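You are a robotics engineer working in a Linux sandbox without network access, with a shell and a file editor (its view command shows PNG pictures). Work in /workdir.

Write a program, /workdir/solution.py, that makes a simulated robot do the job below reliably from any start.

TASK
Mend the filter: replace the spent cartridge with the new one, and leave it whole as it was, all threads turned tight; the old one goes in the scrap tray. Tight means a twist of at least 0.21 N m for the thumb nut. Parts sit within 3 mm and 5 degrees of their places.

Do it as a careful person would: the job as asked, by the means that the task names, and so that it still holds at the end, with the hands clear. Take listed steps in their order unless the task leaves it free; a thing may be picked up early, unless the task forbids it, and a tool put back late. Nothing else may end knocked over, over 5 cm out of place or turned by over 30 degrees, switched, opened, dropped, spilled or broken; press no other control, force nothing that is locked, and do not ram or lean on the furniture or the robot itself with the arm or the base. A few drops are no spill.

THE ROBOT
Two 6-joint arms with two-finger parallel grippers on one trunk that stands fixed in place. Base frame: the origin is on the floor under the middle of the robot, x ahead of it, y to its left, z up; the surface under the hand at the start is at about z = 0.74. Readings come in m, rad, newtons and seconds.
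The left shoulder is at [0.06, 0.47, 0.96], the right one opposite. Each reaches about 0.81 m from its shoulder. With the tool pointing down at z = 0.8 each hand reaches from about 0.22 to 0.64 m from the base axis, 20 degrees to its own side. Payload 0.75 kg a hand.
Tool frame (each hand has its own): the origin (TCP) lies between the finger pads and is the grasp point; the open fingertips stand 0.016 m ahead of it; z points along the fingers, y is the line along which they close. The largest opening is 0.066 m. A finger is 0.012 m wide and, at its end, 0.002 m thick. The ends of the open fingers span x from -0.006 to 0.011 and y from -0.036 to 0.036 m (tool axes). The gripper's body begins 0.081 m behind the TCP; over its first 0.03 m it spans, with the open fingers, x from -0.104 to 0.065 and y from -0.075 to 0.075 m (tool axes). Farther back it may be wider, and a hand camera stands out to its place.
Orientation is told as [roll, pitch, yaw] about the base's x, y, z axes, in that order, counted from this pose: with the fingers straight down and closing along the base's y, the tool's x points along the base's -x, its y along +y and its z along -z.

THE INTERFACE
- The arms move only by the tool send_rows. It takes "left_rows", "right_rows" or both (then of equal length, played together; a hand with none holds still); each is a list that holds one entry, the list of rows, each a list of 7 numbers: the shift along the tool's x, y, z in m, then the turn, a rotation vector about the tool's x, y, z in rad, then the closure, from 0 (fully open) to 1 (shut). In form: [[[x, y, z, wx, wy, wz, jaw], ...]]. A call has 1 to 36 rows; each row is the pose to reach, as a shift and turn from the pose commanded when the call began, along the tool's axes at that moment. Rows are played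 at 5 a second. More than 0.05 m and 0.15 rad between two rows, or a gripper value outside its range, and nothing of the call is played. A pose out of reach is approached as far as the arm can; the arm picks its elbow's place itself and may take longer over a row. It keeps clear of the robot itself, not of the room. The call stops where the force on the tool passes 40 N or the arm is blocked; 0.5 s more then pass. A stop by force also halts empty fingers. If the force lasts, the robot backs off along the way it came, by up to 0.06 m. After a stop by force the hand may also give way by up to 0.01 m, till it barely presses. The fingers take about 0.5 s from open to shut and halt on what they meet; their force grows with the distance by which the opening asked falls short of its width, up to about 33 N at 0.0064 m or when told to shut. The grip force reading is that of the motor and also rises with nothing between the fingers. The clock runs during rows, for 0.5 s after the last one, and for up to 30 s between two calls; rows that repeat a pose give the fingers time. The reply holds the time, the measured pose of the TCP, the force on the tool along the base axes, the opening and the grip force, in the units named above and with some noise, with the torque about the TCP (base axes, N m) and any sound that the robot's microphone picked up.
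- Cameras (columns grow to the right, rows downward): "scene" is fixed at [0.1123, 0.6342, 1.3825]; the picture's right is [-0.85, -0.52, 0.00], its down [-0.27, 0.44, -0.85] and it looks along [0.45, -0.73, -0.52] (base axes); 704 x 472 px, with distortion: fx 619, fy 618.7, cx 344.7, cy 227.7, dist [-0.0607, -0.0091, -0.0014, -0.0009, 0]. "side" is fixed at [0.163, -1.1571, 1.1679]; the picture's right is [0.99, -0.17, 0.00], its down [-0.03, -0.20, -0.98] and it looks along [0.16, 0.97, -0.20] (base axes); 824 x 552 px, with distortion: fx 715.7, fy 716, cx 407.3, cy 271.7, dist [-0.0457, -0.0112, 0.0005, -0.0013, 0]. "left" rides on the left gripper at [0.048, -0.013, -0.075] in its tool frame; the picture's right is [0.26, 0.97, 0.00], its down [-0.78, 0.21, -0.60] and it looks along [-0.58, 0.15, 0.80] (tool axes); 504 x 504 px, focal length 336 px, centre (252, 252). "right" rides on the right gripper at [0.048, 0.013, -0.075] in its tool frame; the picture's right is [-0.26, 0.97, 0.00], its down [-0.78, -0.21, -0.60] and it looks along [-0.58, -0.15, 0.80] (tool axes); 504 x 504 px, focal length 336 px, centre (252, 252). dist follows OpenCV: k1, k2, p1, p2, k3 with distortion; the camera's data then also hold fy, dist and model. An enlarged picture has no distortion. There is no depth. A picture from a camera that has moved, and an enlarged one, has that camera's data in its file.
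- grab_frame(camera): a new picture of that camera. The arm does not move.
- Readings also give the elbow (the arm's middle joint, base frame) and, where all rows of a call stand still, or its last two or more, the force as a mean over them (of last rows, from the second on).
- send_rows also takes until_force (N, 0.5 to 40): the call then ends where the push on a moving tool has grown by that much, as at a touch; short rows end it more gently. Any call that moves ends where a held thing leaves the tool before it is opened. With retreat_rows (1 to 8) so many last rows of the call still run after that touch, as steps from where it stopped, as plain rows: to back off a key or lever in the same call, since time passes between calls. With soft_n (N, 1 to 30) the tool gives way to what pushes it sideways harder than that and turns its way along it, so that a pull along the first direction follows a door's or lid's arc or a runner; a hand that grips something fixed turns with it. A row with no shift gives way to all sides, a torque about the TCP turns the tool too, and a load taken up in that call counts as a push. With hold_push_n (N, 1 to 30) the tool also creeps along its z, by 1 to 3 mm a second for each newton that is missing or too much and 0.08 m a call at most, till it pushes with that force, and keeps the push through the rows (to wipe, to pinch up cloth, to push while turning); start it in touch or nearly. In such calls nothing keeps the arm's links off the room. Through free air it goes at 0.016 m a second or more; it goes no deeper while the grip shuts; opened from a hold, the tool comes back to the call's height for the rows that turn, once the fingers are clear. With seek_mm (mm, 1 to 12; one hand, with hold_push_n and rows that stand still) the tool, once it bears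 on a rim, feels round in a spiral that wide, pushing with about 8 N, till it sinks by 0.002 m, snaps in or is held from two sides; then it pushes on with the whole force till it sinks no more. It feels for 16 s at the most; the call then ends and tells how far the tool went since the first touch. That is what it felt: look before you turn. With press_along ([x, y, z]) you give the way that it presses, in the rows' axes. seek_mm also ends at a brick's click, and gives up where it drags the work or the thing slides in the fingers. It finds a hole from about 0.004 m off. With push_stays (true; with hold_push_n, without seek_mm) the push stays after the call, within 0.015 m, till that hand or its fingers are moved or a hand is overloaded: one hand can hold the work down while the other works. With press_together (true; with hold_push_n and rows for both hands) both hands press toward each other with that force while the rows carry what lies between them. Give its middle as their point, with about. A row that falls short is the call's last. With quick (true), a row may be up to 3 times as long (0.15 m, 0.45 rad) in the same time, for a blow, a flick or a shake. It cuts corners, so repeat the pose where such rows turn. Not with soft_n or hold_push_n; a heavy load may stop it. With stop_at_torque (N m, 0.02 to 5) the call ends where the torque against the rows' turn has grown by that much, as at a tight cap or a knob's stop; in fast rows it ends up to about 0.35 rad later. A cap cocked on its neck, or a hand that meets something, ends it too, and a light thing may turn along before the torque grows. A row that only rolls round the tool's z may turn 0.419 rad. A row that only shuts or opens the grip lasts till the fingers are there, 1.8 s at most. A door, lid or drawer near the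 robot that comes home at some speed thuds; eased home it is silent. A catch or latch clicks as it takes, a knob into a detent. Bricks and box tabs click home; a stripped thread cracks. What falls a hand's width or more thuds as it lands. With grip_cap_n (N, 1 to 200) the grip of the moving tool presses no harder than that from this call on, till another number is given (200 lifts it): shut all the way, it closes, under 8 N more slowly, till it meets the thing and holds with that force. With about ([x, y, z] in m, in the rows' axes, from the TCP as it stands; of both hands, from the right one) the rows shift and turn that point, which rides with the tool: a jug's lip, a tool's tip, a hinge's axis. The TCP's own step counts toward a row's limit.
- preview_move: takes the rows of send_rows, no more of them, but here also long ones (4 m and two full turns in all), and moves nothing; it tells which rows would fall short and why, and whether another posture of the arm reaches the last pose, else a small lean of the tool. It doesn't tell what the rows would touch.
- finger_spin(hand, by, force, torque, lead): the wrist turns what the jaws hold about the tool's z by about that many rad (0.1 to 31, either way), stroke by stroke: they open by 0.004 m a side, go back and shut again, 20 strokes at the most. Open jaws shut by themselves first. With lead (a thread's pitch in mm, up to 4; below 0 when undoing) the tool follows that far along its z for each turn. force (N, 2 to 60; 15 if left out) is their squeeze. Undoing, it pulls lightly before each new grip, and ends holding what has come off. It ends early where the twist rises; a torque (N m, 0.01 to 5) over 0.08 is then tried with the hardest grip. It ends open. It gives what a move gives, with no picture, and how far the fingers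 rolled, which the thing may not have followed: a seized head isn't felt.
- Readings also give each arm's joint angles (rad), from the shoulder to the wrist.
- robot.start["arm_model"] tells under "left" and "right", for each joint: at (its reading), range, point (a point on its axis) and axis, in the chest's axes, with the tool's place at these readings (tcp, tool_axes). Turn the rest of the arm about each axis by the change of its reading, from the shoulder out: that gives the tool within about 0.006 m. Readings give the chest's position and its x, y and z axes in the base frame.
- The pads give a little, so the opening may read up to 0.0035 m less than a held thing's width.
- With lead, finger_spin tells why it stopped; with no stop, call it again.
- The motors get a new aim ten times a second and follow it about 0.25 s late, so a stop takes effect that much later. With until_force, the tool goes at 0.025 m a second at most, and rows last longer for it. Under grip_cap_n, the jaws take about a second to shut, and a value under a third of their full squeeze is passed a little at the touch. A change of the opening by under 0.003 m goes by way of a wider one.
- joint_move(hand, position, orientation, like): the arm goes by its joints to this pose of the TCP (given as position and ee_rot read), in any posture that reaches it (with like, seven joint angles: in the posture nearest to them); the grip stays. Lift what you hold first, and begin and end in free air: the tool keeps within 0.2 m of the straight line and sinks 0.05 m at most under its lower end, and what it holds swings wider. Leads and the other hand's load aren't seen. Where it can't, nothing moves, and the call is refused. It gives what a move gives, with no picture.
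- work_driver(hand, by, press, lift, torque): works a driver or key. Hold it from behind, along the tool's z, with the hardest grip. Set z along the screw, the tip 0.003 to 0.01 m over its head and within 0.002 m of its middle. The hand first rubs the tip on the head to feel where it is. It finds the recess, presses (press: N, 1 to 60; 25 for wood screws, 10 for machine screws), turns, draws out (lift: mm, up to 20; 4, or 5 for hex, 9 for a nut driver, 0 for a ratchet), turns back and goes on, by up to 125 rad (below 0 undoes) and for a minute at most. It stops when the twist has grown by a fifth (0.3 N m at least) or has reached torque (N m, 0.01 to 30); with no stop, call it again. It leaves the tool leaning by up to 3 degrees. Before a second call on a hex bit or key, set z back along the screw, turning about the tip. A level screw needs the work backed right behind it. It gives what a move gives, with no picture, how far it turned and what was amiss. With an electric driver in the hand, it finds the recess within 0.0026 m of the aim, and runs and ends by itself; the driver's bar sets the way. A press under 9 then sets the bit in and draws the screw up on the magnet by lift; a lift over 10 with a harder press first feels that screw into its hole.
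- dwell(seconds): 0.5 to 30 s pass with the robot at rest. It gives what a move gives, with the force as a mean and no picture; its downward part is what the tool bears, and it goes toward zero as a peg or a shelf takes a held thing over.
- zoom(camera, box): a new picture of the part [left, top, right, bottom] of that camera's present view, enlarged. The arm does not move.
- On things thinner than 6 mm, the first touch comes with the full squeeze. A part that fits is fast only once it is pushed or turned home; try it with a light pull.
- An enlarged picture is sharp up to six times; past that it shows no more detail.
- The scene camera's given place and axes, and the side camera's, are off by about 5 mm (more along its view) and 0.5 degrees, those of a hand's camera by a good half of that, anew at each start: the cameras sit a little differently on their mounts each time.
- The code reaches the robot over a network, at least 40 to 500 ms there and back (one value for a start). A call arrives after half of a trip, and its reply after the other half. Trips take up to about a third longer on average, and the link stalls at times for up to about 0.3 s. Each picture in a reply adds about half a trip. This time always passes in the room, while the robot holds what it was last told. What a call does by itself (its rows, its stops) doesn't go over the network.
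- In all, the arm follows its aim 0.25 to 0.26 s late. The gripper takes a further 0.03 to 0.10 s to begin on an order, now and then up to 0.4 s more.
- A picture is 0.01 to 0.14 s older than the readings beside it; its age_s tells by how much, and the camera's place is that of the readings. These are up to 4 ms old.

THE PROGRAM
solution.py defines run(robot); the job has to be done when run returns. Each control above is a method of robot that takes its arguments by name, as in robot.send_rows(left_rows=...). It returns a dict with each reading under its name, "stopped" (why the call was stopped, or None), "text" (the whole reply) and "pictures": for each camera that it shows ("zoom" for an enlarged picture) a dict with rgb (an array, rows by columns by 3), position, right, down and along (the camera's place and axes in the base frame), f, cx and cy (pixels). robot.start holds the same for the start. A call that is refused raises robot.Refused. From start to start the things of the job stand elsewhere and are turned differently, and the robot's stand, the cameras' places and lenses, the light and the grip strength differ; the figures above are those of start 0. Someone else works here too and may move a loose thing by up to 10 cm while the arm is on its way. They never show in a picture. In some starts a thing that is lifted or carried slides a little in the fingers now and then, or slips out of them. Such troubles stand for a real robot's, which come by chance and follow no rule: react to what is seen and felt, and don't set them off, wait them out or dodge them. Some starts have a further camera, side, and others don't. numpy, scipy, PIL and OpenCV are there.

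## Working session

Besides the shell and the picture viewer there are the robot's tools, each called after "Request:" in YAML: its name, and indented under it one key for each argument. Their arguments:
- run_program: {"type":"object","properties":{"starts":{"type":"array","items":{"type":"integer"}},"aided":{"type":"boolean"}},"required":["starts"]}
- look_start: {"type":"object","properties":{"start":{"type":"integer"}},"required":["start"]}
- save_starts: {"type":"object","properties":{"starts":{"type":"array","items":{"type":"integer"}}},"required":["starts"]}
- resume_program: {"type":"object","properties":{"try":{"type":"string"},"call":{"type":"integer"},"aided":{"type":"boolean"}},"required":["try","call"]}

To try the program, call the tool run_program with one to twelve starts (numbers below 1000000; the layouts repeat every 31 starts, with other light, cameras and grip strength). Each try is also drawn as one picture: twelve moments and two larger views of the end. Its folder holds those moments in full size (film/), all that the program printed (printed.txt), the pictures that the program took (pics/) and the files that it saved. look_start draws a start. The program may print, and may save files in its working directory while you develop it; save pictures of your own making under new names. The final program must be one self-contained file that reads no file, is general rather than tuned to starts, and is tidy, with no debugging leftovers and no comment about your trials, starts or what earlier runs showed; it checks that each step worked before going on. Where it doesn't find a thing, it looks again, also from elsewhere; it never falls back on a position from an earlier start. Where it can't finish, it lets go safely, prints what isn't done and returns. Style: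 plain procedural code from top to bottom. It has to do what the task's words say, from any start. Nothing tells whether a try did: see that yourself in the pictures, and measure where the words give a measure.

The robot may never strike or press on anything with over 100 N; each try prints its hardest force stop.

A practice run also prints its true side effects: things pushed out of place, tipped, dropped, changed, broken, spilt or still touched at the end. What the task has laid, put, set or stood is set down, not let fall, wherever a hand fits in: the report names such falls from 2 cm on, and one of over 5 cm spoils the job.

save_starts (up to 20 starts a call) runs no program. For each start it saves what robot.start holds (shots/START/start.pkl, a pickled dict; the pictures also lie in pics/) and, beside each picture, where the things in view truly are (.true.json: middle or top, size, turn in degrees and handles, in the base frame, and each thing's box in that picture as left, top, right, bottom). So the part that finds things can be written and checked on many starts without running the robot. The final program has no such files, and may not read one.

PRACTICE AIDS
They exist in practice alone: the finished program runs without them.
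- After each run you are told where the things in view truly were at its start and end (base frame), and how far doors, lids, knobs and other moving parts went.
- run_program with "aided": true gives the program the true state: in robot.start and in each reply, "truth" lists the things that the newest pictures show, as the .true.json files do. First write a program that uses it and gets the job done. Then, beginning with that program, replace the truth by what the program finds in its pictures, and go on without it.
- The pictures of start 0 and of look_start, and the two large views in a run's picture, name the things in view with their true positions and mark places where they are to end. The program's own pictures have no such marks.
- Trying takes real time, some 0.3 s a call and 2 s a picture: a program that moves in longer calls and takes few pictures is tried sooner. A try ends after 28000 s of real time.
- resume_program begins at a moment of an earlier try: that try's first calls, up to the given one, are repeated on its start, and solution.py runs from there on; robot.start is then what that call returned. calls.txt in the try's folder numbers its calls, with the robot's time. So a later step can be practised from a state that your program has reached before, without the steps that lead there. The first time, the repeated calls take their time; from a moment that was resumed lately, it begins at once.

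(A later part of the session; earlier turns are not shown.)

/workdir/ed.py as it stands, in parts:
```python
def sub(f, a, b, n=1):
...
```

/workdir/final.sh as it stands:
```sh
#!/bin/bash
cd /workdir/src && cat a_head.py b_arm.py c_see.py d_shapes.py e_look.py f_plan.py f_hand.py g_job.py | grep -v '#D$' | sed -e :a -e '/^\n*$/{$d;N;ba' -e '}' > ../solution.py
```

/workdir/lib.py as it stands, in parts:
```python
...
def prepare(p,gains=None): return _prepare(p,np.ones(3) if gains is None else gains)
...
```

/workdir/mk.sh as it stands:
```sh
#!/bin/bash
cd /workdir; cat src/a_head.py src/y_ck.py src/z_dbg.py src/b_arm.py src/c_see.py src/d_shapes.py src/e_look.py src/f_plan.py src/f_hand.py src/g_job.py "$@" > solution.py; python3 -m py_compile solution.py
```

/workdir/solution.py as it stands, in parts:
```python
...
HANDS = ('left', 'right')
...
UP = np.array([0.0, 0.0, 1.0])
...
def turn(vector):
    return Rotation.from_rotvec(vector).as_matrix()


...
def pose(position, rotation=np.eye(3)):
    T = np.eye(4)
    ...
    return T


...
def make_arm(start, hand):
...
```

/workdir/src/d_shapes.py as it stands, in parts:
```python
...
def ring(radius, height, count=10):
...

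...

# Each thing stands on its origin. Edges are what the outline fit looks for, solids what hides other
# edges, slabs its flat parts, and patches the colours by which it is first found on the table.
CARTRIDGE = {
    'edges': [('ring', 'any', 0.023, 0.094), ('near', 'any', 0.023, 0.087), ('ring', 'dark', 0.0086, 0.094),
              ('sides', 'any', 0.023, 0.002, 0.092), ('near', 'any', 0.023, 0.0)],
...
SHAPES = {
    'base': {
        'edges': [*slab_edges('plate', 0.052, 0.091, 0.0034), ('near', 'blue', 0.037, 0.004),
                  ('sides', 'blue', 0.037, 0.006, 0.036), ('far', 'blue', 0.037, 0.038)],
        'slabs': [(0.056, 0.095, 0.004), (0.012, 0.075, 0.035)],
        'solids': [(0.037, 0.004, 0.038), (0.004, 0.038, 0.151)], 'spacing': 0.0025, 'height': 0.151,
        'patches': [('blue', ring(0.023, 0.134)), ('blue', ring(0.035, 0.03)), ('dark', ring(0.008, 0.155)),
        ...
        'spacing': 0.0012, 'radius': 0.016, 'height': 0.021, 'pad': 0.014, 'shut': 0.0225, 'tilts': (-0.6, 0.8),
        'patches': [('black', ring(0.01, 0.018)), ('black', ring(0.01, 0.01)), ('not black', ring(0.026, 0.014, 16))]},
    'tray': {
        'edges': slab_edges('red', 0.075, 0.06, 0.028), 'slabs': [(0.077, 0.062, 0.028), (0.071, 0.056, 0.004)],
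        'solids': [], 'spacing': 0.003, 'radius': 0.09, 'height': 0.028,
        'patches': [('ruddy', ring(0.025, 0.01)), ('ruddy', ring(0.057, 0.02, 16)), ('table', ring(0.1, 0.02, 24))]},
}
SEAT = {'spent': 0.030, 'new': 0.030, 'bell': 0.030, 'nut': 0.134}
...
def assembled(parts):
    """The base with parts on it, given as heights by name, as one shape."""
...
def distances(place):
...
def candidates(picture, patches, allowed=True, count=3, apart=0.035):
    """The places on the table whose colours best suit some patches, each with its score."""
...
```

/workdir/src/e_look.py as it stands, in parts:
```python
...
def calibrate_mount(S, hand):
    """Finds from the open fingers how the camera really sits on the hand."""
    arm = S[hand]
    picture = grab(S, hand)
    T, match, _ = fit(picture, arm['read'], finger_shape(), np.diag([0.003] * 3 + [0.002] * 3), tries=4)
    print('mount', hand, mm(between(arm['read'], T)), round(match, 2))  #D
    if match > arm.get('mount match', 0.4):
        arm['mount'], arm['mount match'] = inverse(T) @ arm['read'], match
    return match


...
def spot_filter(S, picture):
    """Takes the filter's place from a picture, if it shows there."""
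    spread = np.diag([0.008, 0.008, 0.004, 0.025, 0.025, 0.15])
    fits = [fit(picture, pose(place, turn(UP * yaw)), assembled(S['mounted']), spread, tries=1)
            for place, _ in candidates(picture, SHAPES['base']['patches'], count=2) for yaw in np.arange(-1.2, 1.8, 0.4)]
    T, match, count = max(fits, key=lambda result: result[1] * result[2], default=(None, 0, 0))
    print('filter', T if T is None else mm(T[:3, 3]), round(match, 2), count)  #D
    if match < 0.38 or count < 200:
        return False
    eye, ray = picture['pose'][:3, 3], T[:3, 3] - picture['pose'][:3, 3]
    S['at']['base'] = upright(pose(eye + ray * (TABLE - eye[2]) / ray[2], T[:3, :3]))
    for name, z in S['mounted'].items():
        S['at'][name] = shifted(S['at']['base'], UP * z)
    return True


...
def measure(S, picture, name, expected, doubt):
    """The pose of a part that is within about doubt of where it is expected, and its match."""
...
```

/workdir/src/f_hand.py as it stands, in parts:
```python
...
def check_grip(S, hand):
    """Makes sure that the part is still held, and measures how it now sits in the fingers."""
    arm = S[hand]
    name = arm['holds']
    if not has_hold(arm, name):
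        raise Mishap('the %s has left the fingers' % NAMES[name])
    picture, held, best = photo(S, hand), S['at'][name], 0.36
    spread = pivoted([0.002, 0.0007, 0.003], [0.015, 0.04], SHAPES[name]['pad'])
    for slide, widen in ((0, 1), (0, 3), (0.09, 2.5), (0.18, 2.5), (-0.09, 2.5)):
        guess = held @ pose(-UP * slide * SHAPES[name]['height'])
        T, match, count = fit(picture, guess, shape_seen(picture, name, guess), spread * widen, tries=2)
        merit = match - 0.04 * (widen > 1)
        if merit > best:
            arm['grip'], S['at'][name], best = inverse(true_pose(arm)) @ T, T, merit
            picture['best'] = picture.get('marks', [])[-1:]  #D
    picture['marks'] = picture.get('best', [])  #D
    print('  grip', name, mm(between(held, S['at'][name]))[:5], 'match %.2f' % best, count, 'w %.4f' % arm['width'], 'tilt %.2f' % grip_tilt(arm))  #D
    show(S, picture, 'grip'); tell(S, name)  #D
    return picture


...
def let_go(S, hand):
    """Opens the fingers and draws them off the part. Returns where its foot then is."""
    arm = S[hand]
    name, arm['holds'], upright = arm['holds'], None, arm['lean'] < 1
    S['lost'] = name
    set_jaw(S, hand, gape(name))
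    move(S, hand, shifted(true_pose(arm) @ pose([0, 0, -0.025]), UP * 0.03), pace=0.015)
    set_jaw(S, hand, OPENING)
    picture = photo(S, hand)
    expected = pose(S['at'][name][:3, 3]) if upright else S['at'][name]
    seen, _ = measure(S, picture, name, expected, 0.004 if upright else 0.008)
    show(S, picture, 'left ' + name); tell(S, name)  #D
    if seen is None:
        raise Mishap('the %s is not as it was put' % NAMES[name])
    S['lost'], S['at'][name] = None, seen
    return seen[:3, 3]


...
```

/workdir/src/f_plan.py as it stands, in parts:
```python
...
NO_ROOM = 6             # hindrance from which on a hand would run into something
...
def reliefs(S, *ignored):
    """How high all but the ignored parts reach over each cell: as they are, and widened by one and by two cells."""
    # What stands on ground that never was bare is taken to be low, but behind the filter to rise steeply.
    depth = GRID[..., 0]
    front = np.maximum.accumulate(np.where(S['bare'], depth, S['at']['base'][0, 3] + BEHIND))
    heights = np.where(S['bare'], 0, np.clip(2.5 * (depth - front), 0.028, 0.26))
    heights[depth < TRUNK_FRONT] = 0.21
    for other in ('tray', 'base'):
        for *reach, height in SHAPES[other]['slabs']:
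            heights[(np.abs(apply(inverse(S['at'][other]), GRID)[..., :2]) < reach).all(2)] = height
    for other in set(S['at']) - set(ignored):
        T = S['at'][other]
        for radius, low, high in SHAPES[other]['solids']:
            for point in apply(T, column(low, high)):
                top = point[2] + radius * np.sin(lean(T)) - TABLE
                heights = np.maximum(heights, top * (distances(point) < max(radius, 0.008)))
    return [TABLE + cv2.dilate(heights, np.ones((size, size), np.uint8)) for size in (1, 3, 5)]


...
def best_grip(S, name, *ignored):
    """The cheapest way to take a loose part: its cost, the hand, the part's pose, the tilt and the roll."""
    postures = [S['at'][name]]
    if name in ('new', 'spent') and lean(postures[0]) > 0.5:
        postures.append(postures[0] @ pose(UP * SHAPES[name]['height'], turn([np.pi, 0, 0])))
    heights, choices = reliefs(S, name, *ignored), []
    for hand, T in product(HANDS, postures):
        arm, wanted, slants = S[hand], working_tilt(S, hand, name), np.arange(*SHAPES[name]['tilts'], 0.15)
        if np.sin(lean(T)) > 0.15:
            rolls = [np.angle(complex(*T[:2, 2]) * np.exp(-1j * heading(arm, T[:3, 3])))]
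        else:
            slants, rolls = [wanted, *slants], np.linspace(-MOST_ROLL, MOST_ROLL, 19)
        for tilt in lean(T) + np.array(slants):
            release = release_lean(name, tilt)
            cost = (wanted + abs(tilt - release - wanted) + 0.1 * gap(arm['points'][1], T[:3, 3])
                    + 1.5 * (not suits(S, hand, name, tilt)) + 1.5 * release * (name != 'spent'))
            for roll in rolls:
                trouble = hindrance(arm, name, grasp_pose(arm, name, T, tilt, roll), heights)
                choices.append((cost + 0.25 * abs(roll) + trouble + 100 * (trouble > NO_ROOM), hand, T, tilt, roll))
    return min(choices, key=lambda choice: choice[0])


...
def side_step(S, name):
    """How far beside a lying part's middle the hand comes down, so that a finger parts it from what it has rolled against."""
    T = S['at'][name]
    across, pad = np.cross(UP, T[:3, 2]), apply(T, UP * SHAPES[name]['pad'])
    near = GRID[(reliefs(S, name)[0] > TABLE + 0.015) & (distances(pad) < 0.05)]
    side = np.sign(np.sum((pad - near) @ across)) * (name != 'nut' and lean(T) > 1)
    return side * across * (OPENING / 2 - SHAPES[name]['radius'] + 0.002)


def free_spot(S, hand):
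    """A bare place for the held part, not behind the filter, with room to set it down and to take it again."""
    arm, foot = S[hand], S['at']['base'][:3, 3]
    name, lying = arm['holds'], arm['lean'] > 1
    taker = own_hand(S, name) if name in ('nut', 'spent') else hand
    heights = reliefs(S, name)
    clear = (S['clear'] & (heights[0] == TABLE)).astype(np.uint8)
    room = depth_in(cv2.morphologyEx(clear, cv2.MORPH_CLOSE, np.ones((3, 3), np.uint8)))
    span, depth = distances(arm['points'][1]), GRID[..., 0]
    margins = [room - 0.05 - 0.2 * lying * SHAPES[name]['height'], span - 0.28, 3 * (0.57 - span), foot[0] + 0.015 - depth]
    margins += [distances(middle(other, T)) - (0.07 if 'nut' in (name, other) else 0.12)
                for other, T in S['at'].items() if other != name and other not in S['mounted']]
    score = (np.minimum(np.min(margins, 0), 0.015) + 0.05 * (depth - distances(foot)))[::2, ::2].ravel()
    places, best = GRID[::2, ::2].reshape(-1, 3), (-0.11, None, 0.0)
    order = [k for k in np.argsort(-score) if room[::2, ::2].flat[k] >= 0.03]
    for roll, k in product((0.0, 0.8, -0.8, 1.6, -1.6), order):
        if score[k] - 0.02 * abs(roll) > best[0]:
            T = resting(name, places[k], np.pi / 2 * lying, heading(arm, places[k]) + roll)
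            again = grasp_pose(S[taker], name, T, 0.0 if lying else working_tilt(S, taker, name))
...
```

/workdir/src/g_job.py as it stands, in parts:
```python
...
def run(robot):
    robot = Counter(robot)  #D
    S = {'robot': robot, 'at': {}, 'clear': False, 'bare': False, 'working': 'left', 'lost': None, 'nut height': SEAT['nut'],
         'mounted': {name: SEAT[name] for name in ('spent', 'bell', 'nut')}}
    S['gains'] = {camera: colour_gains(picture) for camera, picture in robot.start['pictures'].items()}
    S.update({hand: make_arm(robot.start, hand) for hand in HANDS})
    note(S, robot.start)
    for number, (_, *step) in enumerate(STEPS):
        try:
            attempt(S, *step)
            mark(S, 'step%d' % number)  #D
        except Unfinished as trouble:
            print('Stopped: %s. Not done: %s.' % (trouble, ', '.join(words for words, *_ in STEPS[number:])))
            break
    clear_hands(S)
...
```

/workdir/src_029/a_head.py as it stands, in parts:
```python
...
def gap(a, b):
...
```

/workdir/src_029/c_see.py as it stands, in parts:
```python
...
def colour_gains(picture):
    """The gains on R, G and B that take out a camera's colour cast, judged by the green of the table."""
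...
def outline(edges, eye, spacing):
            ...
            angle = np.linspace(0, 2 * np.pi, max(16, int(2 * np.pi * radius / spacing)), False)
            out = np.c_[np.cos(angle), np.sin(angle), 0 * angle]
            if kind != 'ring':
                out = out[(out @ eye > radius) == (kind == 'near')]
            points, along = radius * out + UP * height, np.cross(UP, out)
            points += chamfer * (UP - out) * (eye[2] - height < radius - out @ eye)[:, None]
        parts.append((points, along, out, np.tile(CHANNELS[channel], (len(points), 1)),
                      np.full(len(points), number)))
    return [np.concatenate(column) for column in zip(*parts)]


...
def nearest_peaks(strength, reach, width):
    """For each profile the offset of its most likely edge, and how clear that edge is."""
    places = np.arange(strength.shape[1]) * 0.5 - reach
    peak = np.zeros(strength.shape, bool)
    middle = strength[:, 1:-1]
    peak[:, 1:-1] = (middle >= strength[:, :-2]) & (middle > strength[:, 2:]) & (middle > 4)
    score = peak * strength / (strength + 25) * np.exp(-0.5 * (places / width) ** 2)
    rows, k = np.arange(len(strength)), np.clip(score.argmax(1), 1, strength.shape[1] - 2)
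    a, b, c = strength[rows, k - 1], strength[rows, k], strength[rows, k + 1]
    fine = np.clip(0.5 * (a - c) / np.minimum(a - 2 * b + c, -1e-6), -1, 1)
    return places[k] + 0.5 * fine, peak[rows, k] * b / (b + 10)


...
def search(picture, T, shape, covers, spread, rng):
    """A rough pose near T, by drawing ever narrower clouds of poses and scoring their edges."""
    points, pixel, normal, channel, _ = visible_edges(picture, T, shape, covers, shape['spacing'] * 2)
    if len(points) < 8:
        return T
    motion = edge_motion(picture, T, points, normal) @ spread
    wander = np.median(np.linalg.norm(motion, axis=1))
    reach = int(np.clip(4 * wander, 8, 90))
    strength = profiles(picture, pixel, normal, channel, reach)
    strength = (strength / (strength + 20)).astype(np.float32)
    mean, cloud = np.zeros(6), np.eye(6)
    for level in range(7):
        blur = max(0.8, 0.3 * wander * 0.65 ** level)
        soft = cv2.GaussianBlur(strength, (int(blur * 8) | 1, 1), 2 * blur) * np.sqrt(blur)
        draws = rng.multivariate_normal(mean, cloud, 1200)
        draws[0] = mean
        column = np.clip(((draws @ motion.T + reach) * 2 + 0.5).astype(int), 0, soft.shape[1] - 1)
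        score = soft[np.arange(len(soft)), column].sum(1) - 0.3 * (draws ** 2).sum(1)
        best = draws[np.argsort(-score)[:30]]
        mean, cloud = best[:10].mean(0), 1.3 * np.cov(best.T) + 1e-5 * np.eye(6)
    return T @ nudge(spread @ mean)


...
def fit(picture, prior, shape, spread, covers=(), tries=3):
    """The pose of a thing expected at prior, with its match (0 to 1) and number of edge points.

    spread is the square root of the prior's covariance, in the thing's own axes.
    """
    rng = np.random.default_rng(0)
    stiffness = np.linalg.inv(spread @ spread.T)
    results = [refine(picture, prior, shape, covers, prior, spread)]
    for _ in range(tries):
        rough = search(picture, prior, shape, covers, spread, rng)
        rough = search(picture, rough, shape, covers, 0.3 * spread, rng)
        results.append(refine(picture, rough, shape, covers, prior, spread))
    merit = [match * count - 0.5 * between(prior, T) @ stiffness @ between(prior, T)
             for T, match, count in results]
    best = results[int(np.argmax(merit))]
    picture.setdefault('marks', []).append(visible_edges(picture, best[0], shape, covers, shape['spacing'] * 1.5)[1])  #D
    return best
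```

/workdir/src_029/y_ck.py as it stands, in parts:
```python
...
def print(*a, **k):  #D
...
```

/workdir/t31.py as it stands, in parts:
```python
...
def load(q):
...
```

```bash
cd /workdir && export OPENBLAS_NUM_THREADS=1 && python3 - <<'E'
from ed import *
import re
sub('c_see.py','return [np.concatenate(column) for column in zip(*parts)]','return [np.concatenate(arrays) for arrays in zip(*parts)]')
sub('c_see.py','''        column = np.clip(((draws''','''        offset = np.clip(((draws''')
sub('c_see.py','soft[np.arange(len(soft)), column]','soft[np.arange(len(soft)), offset]')
sub('c_see.py','''    middle = strength[:, 1:-1]
    peak[:, 1:-1] = (middle >= strength[:, :-2]) & (middle > strength[:, 2:]) & (middle > 4)''','''    inner = strength[:, 1:-1]
    peak[:, 1:-1] = (inner >= strength[:, :-2]) & (inner > strength[:, 2:]) & (inner > 4)''')
s=open('src/c_see.py').read(); s=re.sub(r'\bcovers\b','screens',s); open('src/c_see.py','w').write(s)
sub('c_see.py','''    spread is the square root of the prior's covariance, in the thing's own axes.
''','''    spread is the square root of the prior's covariance, in the thing's own axes; screens are
    the poses and solids of other things that may hide it.
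''')
sub('d_shapes.py','''        'patches': [('black', ring(0.01, 0.018)), ('black', ring(0.01, 0.01)), ('not black', ring(0.026, 0.014, 16))]},''','''        'patches': [('black', ring(0.01, 0.018)), ('black', ring(0.01, 0.01)),
                    ('not black', ring(0.026, 0.014, 16))]},''')
sub('d_shapes.py','''        'patches': [('ruddy', ring(0.025, 0.01)), ('ruddy', ring(0.057, 0.02, 16)), ('table', ring(0.1, 0.02, 24))]},''','''        'patches': [('ruddy', ring(0.025, 0.01)), ('ruddy', ring(0.057, 0.02, 16)),
                    ('table', ring(0.1, 0.02, 24))]},''')
sub('d_shapes.py',"'spacing': 0.0025, 'height': 0.151,","'spacing': 0.0025,")
sub('d_shapes.py','''# Each thing stands on its origin. Edges are what the outline fit looks for, solids what hides other
# edges, slabs its flat parts, and patches the colours by which it is first found on the table.
''','''# Each thing stands on its origin. Edges are what the outline fit looks for, solids what hides other
# edges, slabs its flat parts, and patches the colours by which it is first found on the table.
# A part is gripped at the height pad, with the fingers told to go to shut, at a slant within tilts.
''')
sub('e_look.py','''    fits = [fit(picture, pose(place, turn(UP * yaw)), assembled(S['mounted']), spread, tries=1)
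            for place, _ in candidates(picture, SHAPES['base']['patches'], count=2) for yaw in np.arange(-1.2, 1.8, 0.4)]
''','''    places = candidates(picture, SHAPES['base']['patches'], count=2)
    fits = [fit(picture, pose(place, turn(UP * yaw)), assembled(S['mounted']), spread, tries=1)
            for place, _ in places for yaw in np.arange(-1.2, 1.8, 0.4)]
''')
sub('e_look.py','''arm['read'], match
    return match
''','''arm['read'], match
''')
sub('f_plan.py','"""How high all but the ignored parts reach over each cell: as they are, and widened by one and by two cells."""','"""How high things reach over each cell, but for the ignored parts: exactly, and widened in two steps."""')
sub('f_plan.py','''                choices.append((cost + 0.25 * abs(roll) + trouble + 100 * (trouble > NO_ROOM), hand, T, tilt, roll))''','''                total = cost + 0.25 * abs(roll) + trouble + 100 * (trouble > NO_ROOM)
                choices.append((total, hand, T, tilt, roll))''')
sub('f_plan.py','''"""How far beside a lying part's middle the hand comes down, so that a finger parts it from what it has rolled against."""''','''"""How far beside a lying part the hand comes down, so that a finger parts it from what it lies against."""''')
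sub('f_plan.py','''    margins = [room - 0.05 - 0.2 * lying * SHAPES[name]['height'], span - 0.28, 3 * (0.57 - span), foot[0] + 0.015 - depth]''','''    margins = [room - 0.05 - 0.2 * lying * SHAPES[name]['height'], span - 0.28, 3 * (0.57 - span),
               foot[0] + 0.015 - depth]''')
sub('f_plan.py','''    """A bare place for the held part, not behind the filter, with room to set it down and to take it again."""''','''    """A bare place for the held part, not behind the filter, with room to set it down and to take it again.

    It also sets the roll with which the hand goes there.
    """''')
sub('f_hand.py','''        T, match, count = fit(picture, guess, shape_seen''','''        T, match, _ = fit(picture, guess, shape_seen''')
sub('f_hand.py',"'match %.2f' % best, count,","'match %.2f' % best,")
sub('f_hand.py','''    name, arm['holds'], upright = arm['holds'], None, arm['lean'] < 1
    S['lost'] = name
''','''    name, standing = arm['holds'], arm['lean'] < 1
    arm['holds'], S['lost'] = None, name
''')
sub('f_hand.py','''if upright else S['at'][name]
    seen, _ = measure(S, picture, name, expected, 0.004 if upright else 0.008)''','''if standing else S['at'][name]
    seen, _ = measure(S, picture, name, expected, 0.004 if standing else 0.008)''')
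sub('g_job.py','''    S = {'robot': robot, 'at': {}, 'clear': False, 'bare': False, 'working': 'left', 'lost': None, 'nut height': SEAT['nut'],
         'mounted': {name: SEAT[name] for name in ('spent', 'bell', 'nut')}}
    S['gains'] = {camera: colour_gains(picture) for camera, picture in robot.start['pictures'].items()}
    S.update({hand: make_arm(robot.start, hand) for hand in HANDS})
''','''    S = {'robot': robot,
         'left': make_arm(robot.start, 'left'),
         'right': make_arm(robot.start, 'right'),
         'gains': {camera: colour_gains(picture) for camera, picture in robot.start['pictures'].items()},
         'at': {},                          # the pose of each thing found
         'mounted': {name: SEAT[name] for name in ('spent', 'bell', 'nut')},    # heights on the filter
         'nut height': SEAT['nut'],         # on its thread, reckoned from the turns
         'clear': False, 'bare': False,     # cells of the table that are free now, and that ever were
         'working': 'left', 'lost': None}
''')
E
./final.sh && python3 lint.py | grep -v "{'name'}" ; cp solution.py /tmp/final_a.py; ./mk.sh; for a in "0" "18 slip:nut slip:bell"; do python3 mock.py $a | tail -2 | cut -c1-200; done; ./final.sh; sed -n '1,40p;1480,1720p' solution.py
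```

```text
long []
Trying again: the held thing left the tool
"""Replace the cartridge of the water filter.

The nut and the bell are taken off and stood on the table, the spent cartridge is set in the
scrap tray, and the new cartridge, the bell and the nut go on in that order. The arms' readings
are corrected by fitting the outline of the filter in the hand cameras, which also show how a
part sits in the fingers. Lengths are in metres, angles in radians.
"""
from itertools import groupby, product

import cv2
import numpy as np
from scipy.spatial.transform import Rotation

HANDS = ('left', 'right')
OTHER = {'left': 'right', 'right': 'left'}
TABLE = 0.74
UP = np.array([0.0, 0.0, 1.0])
DOWN = np.diag([-1.0, 1.0, -1.0])
NAMES = {'base': 'filter', 'nut': 'thumb nut', 'bell': 'filter bell', 'spent': 'spent cartridge',
         'new': 'new cartridge', 'tray': 'scrap tray'}


class Unfinished(Exception):
    """The job cannot be carried further."""


class Mishap(Exception):
    """A step went wrong in a way that another try may mend."""


# ---------------------------------------------------------------- poses

def turn(vector):
    return Rotation.from_rotvec(vector).as_matrix()


def turn_vector(matrix):
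    return Rotation.from_matrix(matrix).as_rotvec()


    for _ in range(14):
        stopped = roll_to(S, hand, STROKE, 0.2, stop_at_torque=0.12)
        S['nut height'] = max(S['nut height'] - RISE, SEAT['nut'])
        if not has_hold(arm, 'nut'):
            raise Mishap('the thumb nut has left the fingers')
        if stopped or twist(arm) > 0.17:
            reached = tighten(S, hand, np.clip(np.median(running or [0.05]), 0.03, 0.1))
            if reached > TIGHT + 0.04:
                return reached
        else:
            running.append(twist(arm))
        regrip(S, hand, -STROKE)
        move(S, hand, shifted(true_pose(arm), -UP * 0.002), pace=0.004)
    raise Mishap('the thumb nut does not turn tight')


# ---------------------------------------------------------------- the job

def take_turn(S, hand):
    """Gets the other hand out of the way."""
    if S['working'] == OTHER[hand]:
        park(S, OTHER[hand])
    S['working'] = hand


def look_round(S):
    """Finds the filter, corrects both arms' errors by it, and finds the tray and the new cartridge."""
    for hand in HANDS:
        swing(S, hand, backward(S[hand], outlook(S[hand], 0.5), S[hand]['q']))
        calibrate_mount(S, hand)
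    find_filter(S)
    first, pictures = own_hand(S, 'nut'), []
    for hand in (OTHER[first], first):
        take_turn(S, hand)
        sight(S, hand, 0.05, FIRST_DOUBT)
        calibrate_mount(S, hand)
        locate_hand(S, hand, photo(S, hand))
        pictures += survey(S, hand)
    for name in ('tray', 'new'):
        if not spot_thing(S, pictures, name):
            find(S, first, name)


def put_aside(S, name):
    """Takes a part from where it is and sets it on a free place of the table."""
    hand, tilt, roll = choose_grip(S, name)
    take_turn(S, hand)
    pictures = survey(S, hand)
    if name != 'new' and 'new' not in S['mounted']:
        spot_thing(S, pictures, 'new')
    if not S[hand]['holds']:
        if name not in S['mounted']:
            S['clear'] |= S['bare'] & (distances(middle(name, S['at'][name])) < 0.08)
        pick(S, hand, name, tilt, roll)
    set_down(S, hand, free_spot(S, hand), 'table')
    if name == 'nut' and S[hand]['lean'] > 0:
        examine_nut(S)


def fetch(S, name):
    """Gets a part into a grip that suits its task, if need be by setting it down between. Returns the hand."""
    for _ in range(6):
        hand, tilt, roll = choose_grip(S, name)
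        take_turn(S, hand)
        if not suits(S, hand, name, tilt):
            put_aside(S, name)
        elif not S[hand]['holds']:
            pick(S, hand, name, tilt, roll)
        else:
            return hand
    raise Unfinished('the %s cannot be gripped the right way' % NAMES[name])


def make_room(S, name):
    """Sets aside any other part that is in a hand, or that keeps the hands from this one."""
    held = {S[hand]['holds'] for hand in HANDS}
    loose = set(SEAT) - set(S['mounted']) - held
    for other in sorted(held - {name, None}):
        put_aside(S, other)
    for other in sorted(loose - {name, 'spent'}):
        if name in loose and best_grip(S, name)[0] > max(6, best_grip(S, name, other)[0] + 3):
            put_aside(S, other)


def in_tray(S, name):
    """Whether a part rests with both its ends over the tray."""
    ends = apply(inverse(S['at']['tray']) @ S['at'][name], column(0, SHAPES[name]['height']))
    return (np.abs(ends[:, :2]) < SHAPES['tray']['slabs'][0][:2]).all() and ends[:, 2].min() < 0.04


def scrap(S, name):
    """Sets a part in the middle of the tray; one that has to lie is laid along it."""
    hand = own_hand(S, name)
    take_turn(S, hand)
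    for _ in range(3):
        find(S, hand, 'tray')
        if not S[hand]['holds'] and in_tray(S, name):
            return
        arm, tray = S[fetch(S, name)], S['at']['tray']
        if arm['lean'] > 1:
            arm['roll'] = np.arctan(np.tan(yaw_of(tray) - heading(arm, tray[:3, 3])))
        set_down(S, hand, tray[:3, 3] + UP * 0.004, 'ruddy')
    raise Unfinished('the %s does not stay in the tray' % NAMES[name])


def fit_part(S, name):
    hand = fetch(S, name)
    put_on(S, hand)
    seat(S, hand)


def fit_nut(S, name):
    hand, base = own_hand(S, name), S['at']['base']
    if name in S['mounted']:
        take_turn(S, hand)
        reach_for_nut(S, hand)
        shut_on(S, hand, name)
    else:
        put_on(S, fetch(S, name))
        S['nut height'] = THREAD_TOP
    S[hand]['holds'], S['lost'] = None, name
    reached = screw(S, hand)
    take_hold(S, hand, name, shifted(base, UP * SEAT[name]))
    foot = let_go(S, hand)
    mount(S, name, SEAT[name])
    if foot[2] - TABLE - SEAT[name] > 0.005:
        S['nut height'] = THREAD_TOP
        unscrew(S, hand)
        raise Mishap('the thumb nut jammed above the bell')
    print('The thumb nut was tightened with %.2f N m.' % reached)


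def examine_nut(S):
    """Looks from close by which way up the nut rests on the table."""
    hand, tilt, roll = choose_grip(S, 'nut')
    take_turn(S, hand)
    come_near(S, hand, 'nut', tilt, roll)
    picture = photo(S, hand)
    T, _ = nut_posture(S, picture, np.r_[middle('nut', S['at']['nut'])[:2], TABLE])
    if T is None:
        S['lost'] = 'nut'
        raise Mishap('the thumb nut is not where it was')
    S['at']['nut'] = T


def look_on_filter(S, hand, name):
    """Tells whether a lost part sits on the filter, and notes it there."""
    axis = S['at']['base'][:3, 3]
    S['mounted'].pop(name, None)
    sight(S, hand, 0.15)
    picture = photo(S, hand)
    if name == 'nut':
        top = UP * (SEAT[name] + 0.004)
        places = candidates(picture, [(colour, points + top) for colour, points in SHAPES[name]['patches']],
                            distances(axis) < 0.035, 1)
        finds = [nut_posture(S, picture, place + top, (0.0, 0.35, 0.65, np.pi / 2, np.pi))
                 for place, score in places if score > 0.8]
    else:
        heights = [SEAT[name] + 0.003] + [z for z in LEDGES.get(name, ()) if z < 0.1]
        finds = [measure(S, picture, name, pose(axis + UP * z), 0.003) for z in heights]
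    seen, _ = max(finds, key=lambda found: found[1], default=(None, 0.0))
    if seen is None or name != 'nut' and gap(seen[:3, 3], axis) > 0.012:
        return False
    S['at'][name] = seen
    if lean(seen) < 0.15 and gap(seen[:3, 3], axis) < 0.012:
        mount(S, name, max(seen[2, 3] - TABLE, SEAT[name]))
    return True


def recover(S):
    """After a mishap: gets the working hand into free air and looks for a part that is lost."""
    hand = S['working']
    arm = S[hand]
    if arm['holds'] and has_hold(arm, arm['holds']):
        lift(S, hand)
        if arm['astray']:
            travel(S, hand, shifted(true_pose(arm), UP * 0.03))
        return
    S['lost'], arm['holds'] = arm['holds'] or S['lost'], None
    set_jaw(S, hand, OPENING)
    if S['lost'] and not look_on_filter(S, hand, S['lost']):
        find(S, hand, S['lost'])
        if S['lost'] == 'nut':
            examine_nut(S)
    S['lost'] = None


def attempt(S, step, *names):
    """Carries out a step, and after a mishap takes it up again from the state that it finds."""
    for tries in range(8):
        try:
            if tries:
                recover(S)
            for name in names:
                make_room(S, name)
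            return step(S, *names)
        except (Mishap, S['robot'].Refused) as mishap:
            print('Trying again:', mishap)
    raise Unfinished('it kept going wrong')


def clear_hands(S):
    """Stands a part that is still held on the table, and draws both hands back."""
    for hand in sorted(HANDS, key=lambda h: h != S['working']):
        try:
            if S[hand]['holds']:
                attempt(S, put_aside, S[hand]['holds'])
            set_jaw(S, hand, OPENING)
            park(S, hand)
        except (Mishap, Unfinished, S['robot'].Refused) as trouble:
            print('The %s hand could not be cleared: %s.' % (hand, trouble))


STEPS = [('find the things', look_round), ('take the thumb nut off', put_aside, 'nut'),
         ('take the bell off', put_aside, 'bell'), ('put the spent cartridge in the scrap tray', scrap, 'spent'),
         ('fit the new cartridge', fit_part, 'new'), ('put the bell on', fit_part, 'bell'),
         ('screw the thumb nut tight', fit_nut, 'nut')]


def run(robot):
    S = {'robot': robot,
         'left': make_arm(robot.start, 'left'),
         'right': make_arm(robot.start, 'right'),
         'gains': {camera: colour_gains(picture) for camera, picture in robot.start['pictures'].items()},
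         'at': {},                          # the pose of each thing found
         'mounted': {name: SEAT[name] for name in ('spent', 'bell', 'nut')},    # heights on the filter
         'nut height': SEAT['nut'],         # on its thread, reckoned from the turns
         'clear': False, 'bare': False,     # cells of the table that are free now, and that ever were
         'working': 'left', 'lost': None}
    note(S, robot.start)
    for number, (_, *step) in enumerate(STEPS):
        try:
            attempt(S, *step)
        except Unfinished as trouble:
            print('Stopped: %s. Not done: %s.' % (trouble, ', '.join(words for words, *_ in STEPS[number:])))
            break
    clear_hands(S)Traceback (most recent call last):
  File "/workdir/mock.py", line 74, in <module>
    r = Robot(); G['run'](r)
                 ~~~~~~~~^^^
  File "<string>", line 1813, in run
  File "<string>", line 1805, in run
  File "<string>", line 1767, in attempt
  File "<string>", line 1617, in put_aside
  File "<string>", line 1272, in free_spot
  File "<string>", line 722, in middle
KeyError: 'height'
Traceback (most recent call last):
  File "/workdir/mock.py", line 74, in <module>
    r = Robot(); G['run'](r)
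                 ~~~~~~~~^^^
  File "<string>", line 1813, in run
  File "<string>", line 1805, in run
  File "<string>", line 1767, in attempt
  File "<string>", line 1617, in put_aside
  File "<string>", line 1272, in free_spot
  File "<string>", line 722, in middle
KeyError: 'height'
```

```bash
cd /workdir && export OPENBLAS_NUM_THREADS=1 && python3 - <<'E'
from ed import *
sub('d_shapes.py',"'spacing': 0.0025,","'spacing': 0.0025, 'height': 0.151,")
E
./mk.sh; for a in "0" "18 slip:nut slip:bell"; do python3 mock.py $a | tail -2 | cut -c1-200; done
cat > t50.py <<'E'
from lib import *
import lib,builtins
lib.print=lambda *a,**k: None
for d in sorted(sum([glob.glob('runs/%s_*'%p) for p in sys.argv[2:]],[]))[int(sys.argv[1])::2]:
    S,_=pickle.load(open(d+'/ck_step0.pkl','rb')); res=[]; nut=None
    L=pickle.load(open(d+'/log.pkl','rb'))
    for e in L:
        if e['kind']=='truth' and e['name']=='thumb nut': nut=e
        if e['kind']=='pic' and e['name']=='on rod?' and 'bell' in e['things'] and gap(e['things']['bell'][:3,3],e['things']['base'][:3,3])<1e-5:
            p=e['pic']; p['rgb']=cv2.imdecode(p['rgb'],-1); q=prepare(p,S['gains']['right' if p['on tool'][1,3]>0 else 'left']); q['pose']=p['pose']; q['masked']=cv2.imdecode(p['masked'],-1)
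            S['at']=e['things']; axis=S['at']['base'][:3,3]; top=UP*(SEAT['nut']+0.004)
            pl=candidates(q,[(c,pt+top) for c,pt in SHAPES['nut']['patches']],distances(axis)<0.035,1)
            res.append(('ON' if nut['centre'][2]>0.85 else 'off',round(float(pl[0][1]),2) if pl else 0))
    builtins.print(d[5:],res,flush=True)
E
(python3 t50.py 0 030 031 & python3 t50.py 1 030 031; wait) | grep -v '\[\]'
```

```text
The thumb nut was tightened with 0.35 N m.
end t 452 {'base': [0.0, 0.0, 0.0], 'new': [-0.0, 0.0, 30.0], 'tray': [-10.0, -215.0, 0.0], 'spent': [-10.0, -215.0, 2.0], 'bell': [-0.0, 0.0, 30.0], 'nut': [0.0, 0.0, 134.0]}
The thumb nut was tightened with 0.34 N m.
end t 497 {'base': [0.0, 0.0, 0.0], 'new': [-0.0, -0.0, 30.0], 'tray': [-10.0, -215.0, 0.0], 'spent': [-10.0, -215.0, 2.0], 'bell': [-0.0, -0.0, 30.0], 'nut': [0.0, 0.0, 134.0]}
030_start204 [('off', 0)]
030_start203 [('off', 0.61)]
030_start206 [('off', 0)]
030_start208 [('off', 0), ('off', 0)]
030_start210 [('off', 0)]
030_start205 [('off', 0), ('off', 0), ('off', 0), ('off', 0), ('off', 0), ('off', 0), ('off', 0)]
031_start204 [('off', 0), ('off', 0)]
030_start207 [('off', 0), ('off', 0), ('off', 0)]
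030_start209 [('off', 0)]
031_start210 [('ON', 1.0), ('off', 0), ('off', 0)]
031_start81 [('off', 0)]
030_start211 [('off', 0.62), ('off', 0.6)]
031_start83 [('ON', 0.96), ('off', 0)]
031_start205 [('off', 0), ('off', 0), ('off', 0), ('off', 0)]
031_start85 [('ON', 0.98), ('off', 0), ('off', 0.64)]
031_start80 [('ON', 0.98), ('off', 0)]
031_start87 [('ON', 0.91), ('off', 0.71)]
031_start82 [('off', 0), ('off', 0), ('off', 0)]
031_start84 [('ON', 0.96), ('off', 0)]
031_start86 [('off', 0), ('off', 0), ('off', 0), ('off', 0), ('off', 0), ('off', 0), ('off', 0)]
031_start88 [('off', 0), ('off', 0)]
```

```bash
cd /workdir && cp -r src src_032 && ./final.sh && python3 lint.py | grep -v "{'name'}"; wc -l solution.py; grep -n "#D\|truth\|open(\|pickle\|dbg" solution.py | head
```

```text
long []
1716 solution.py
```

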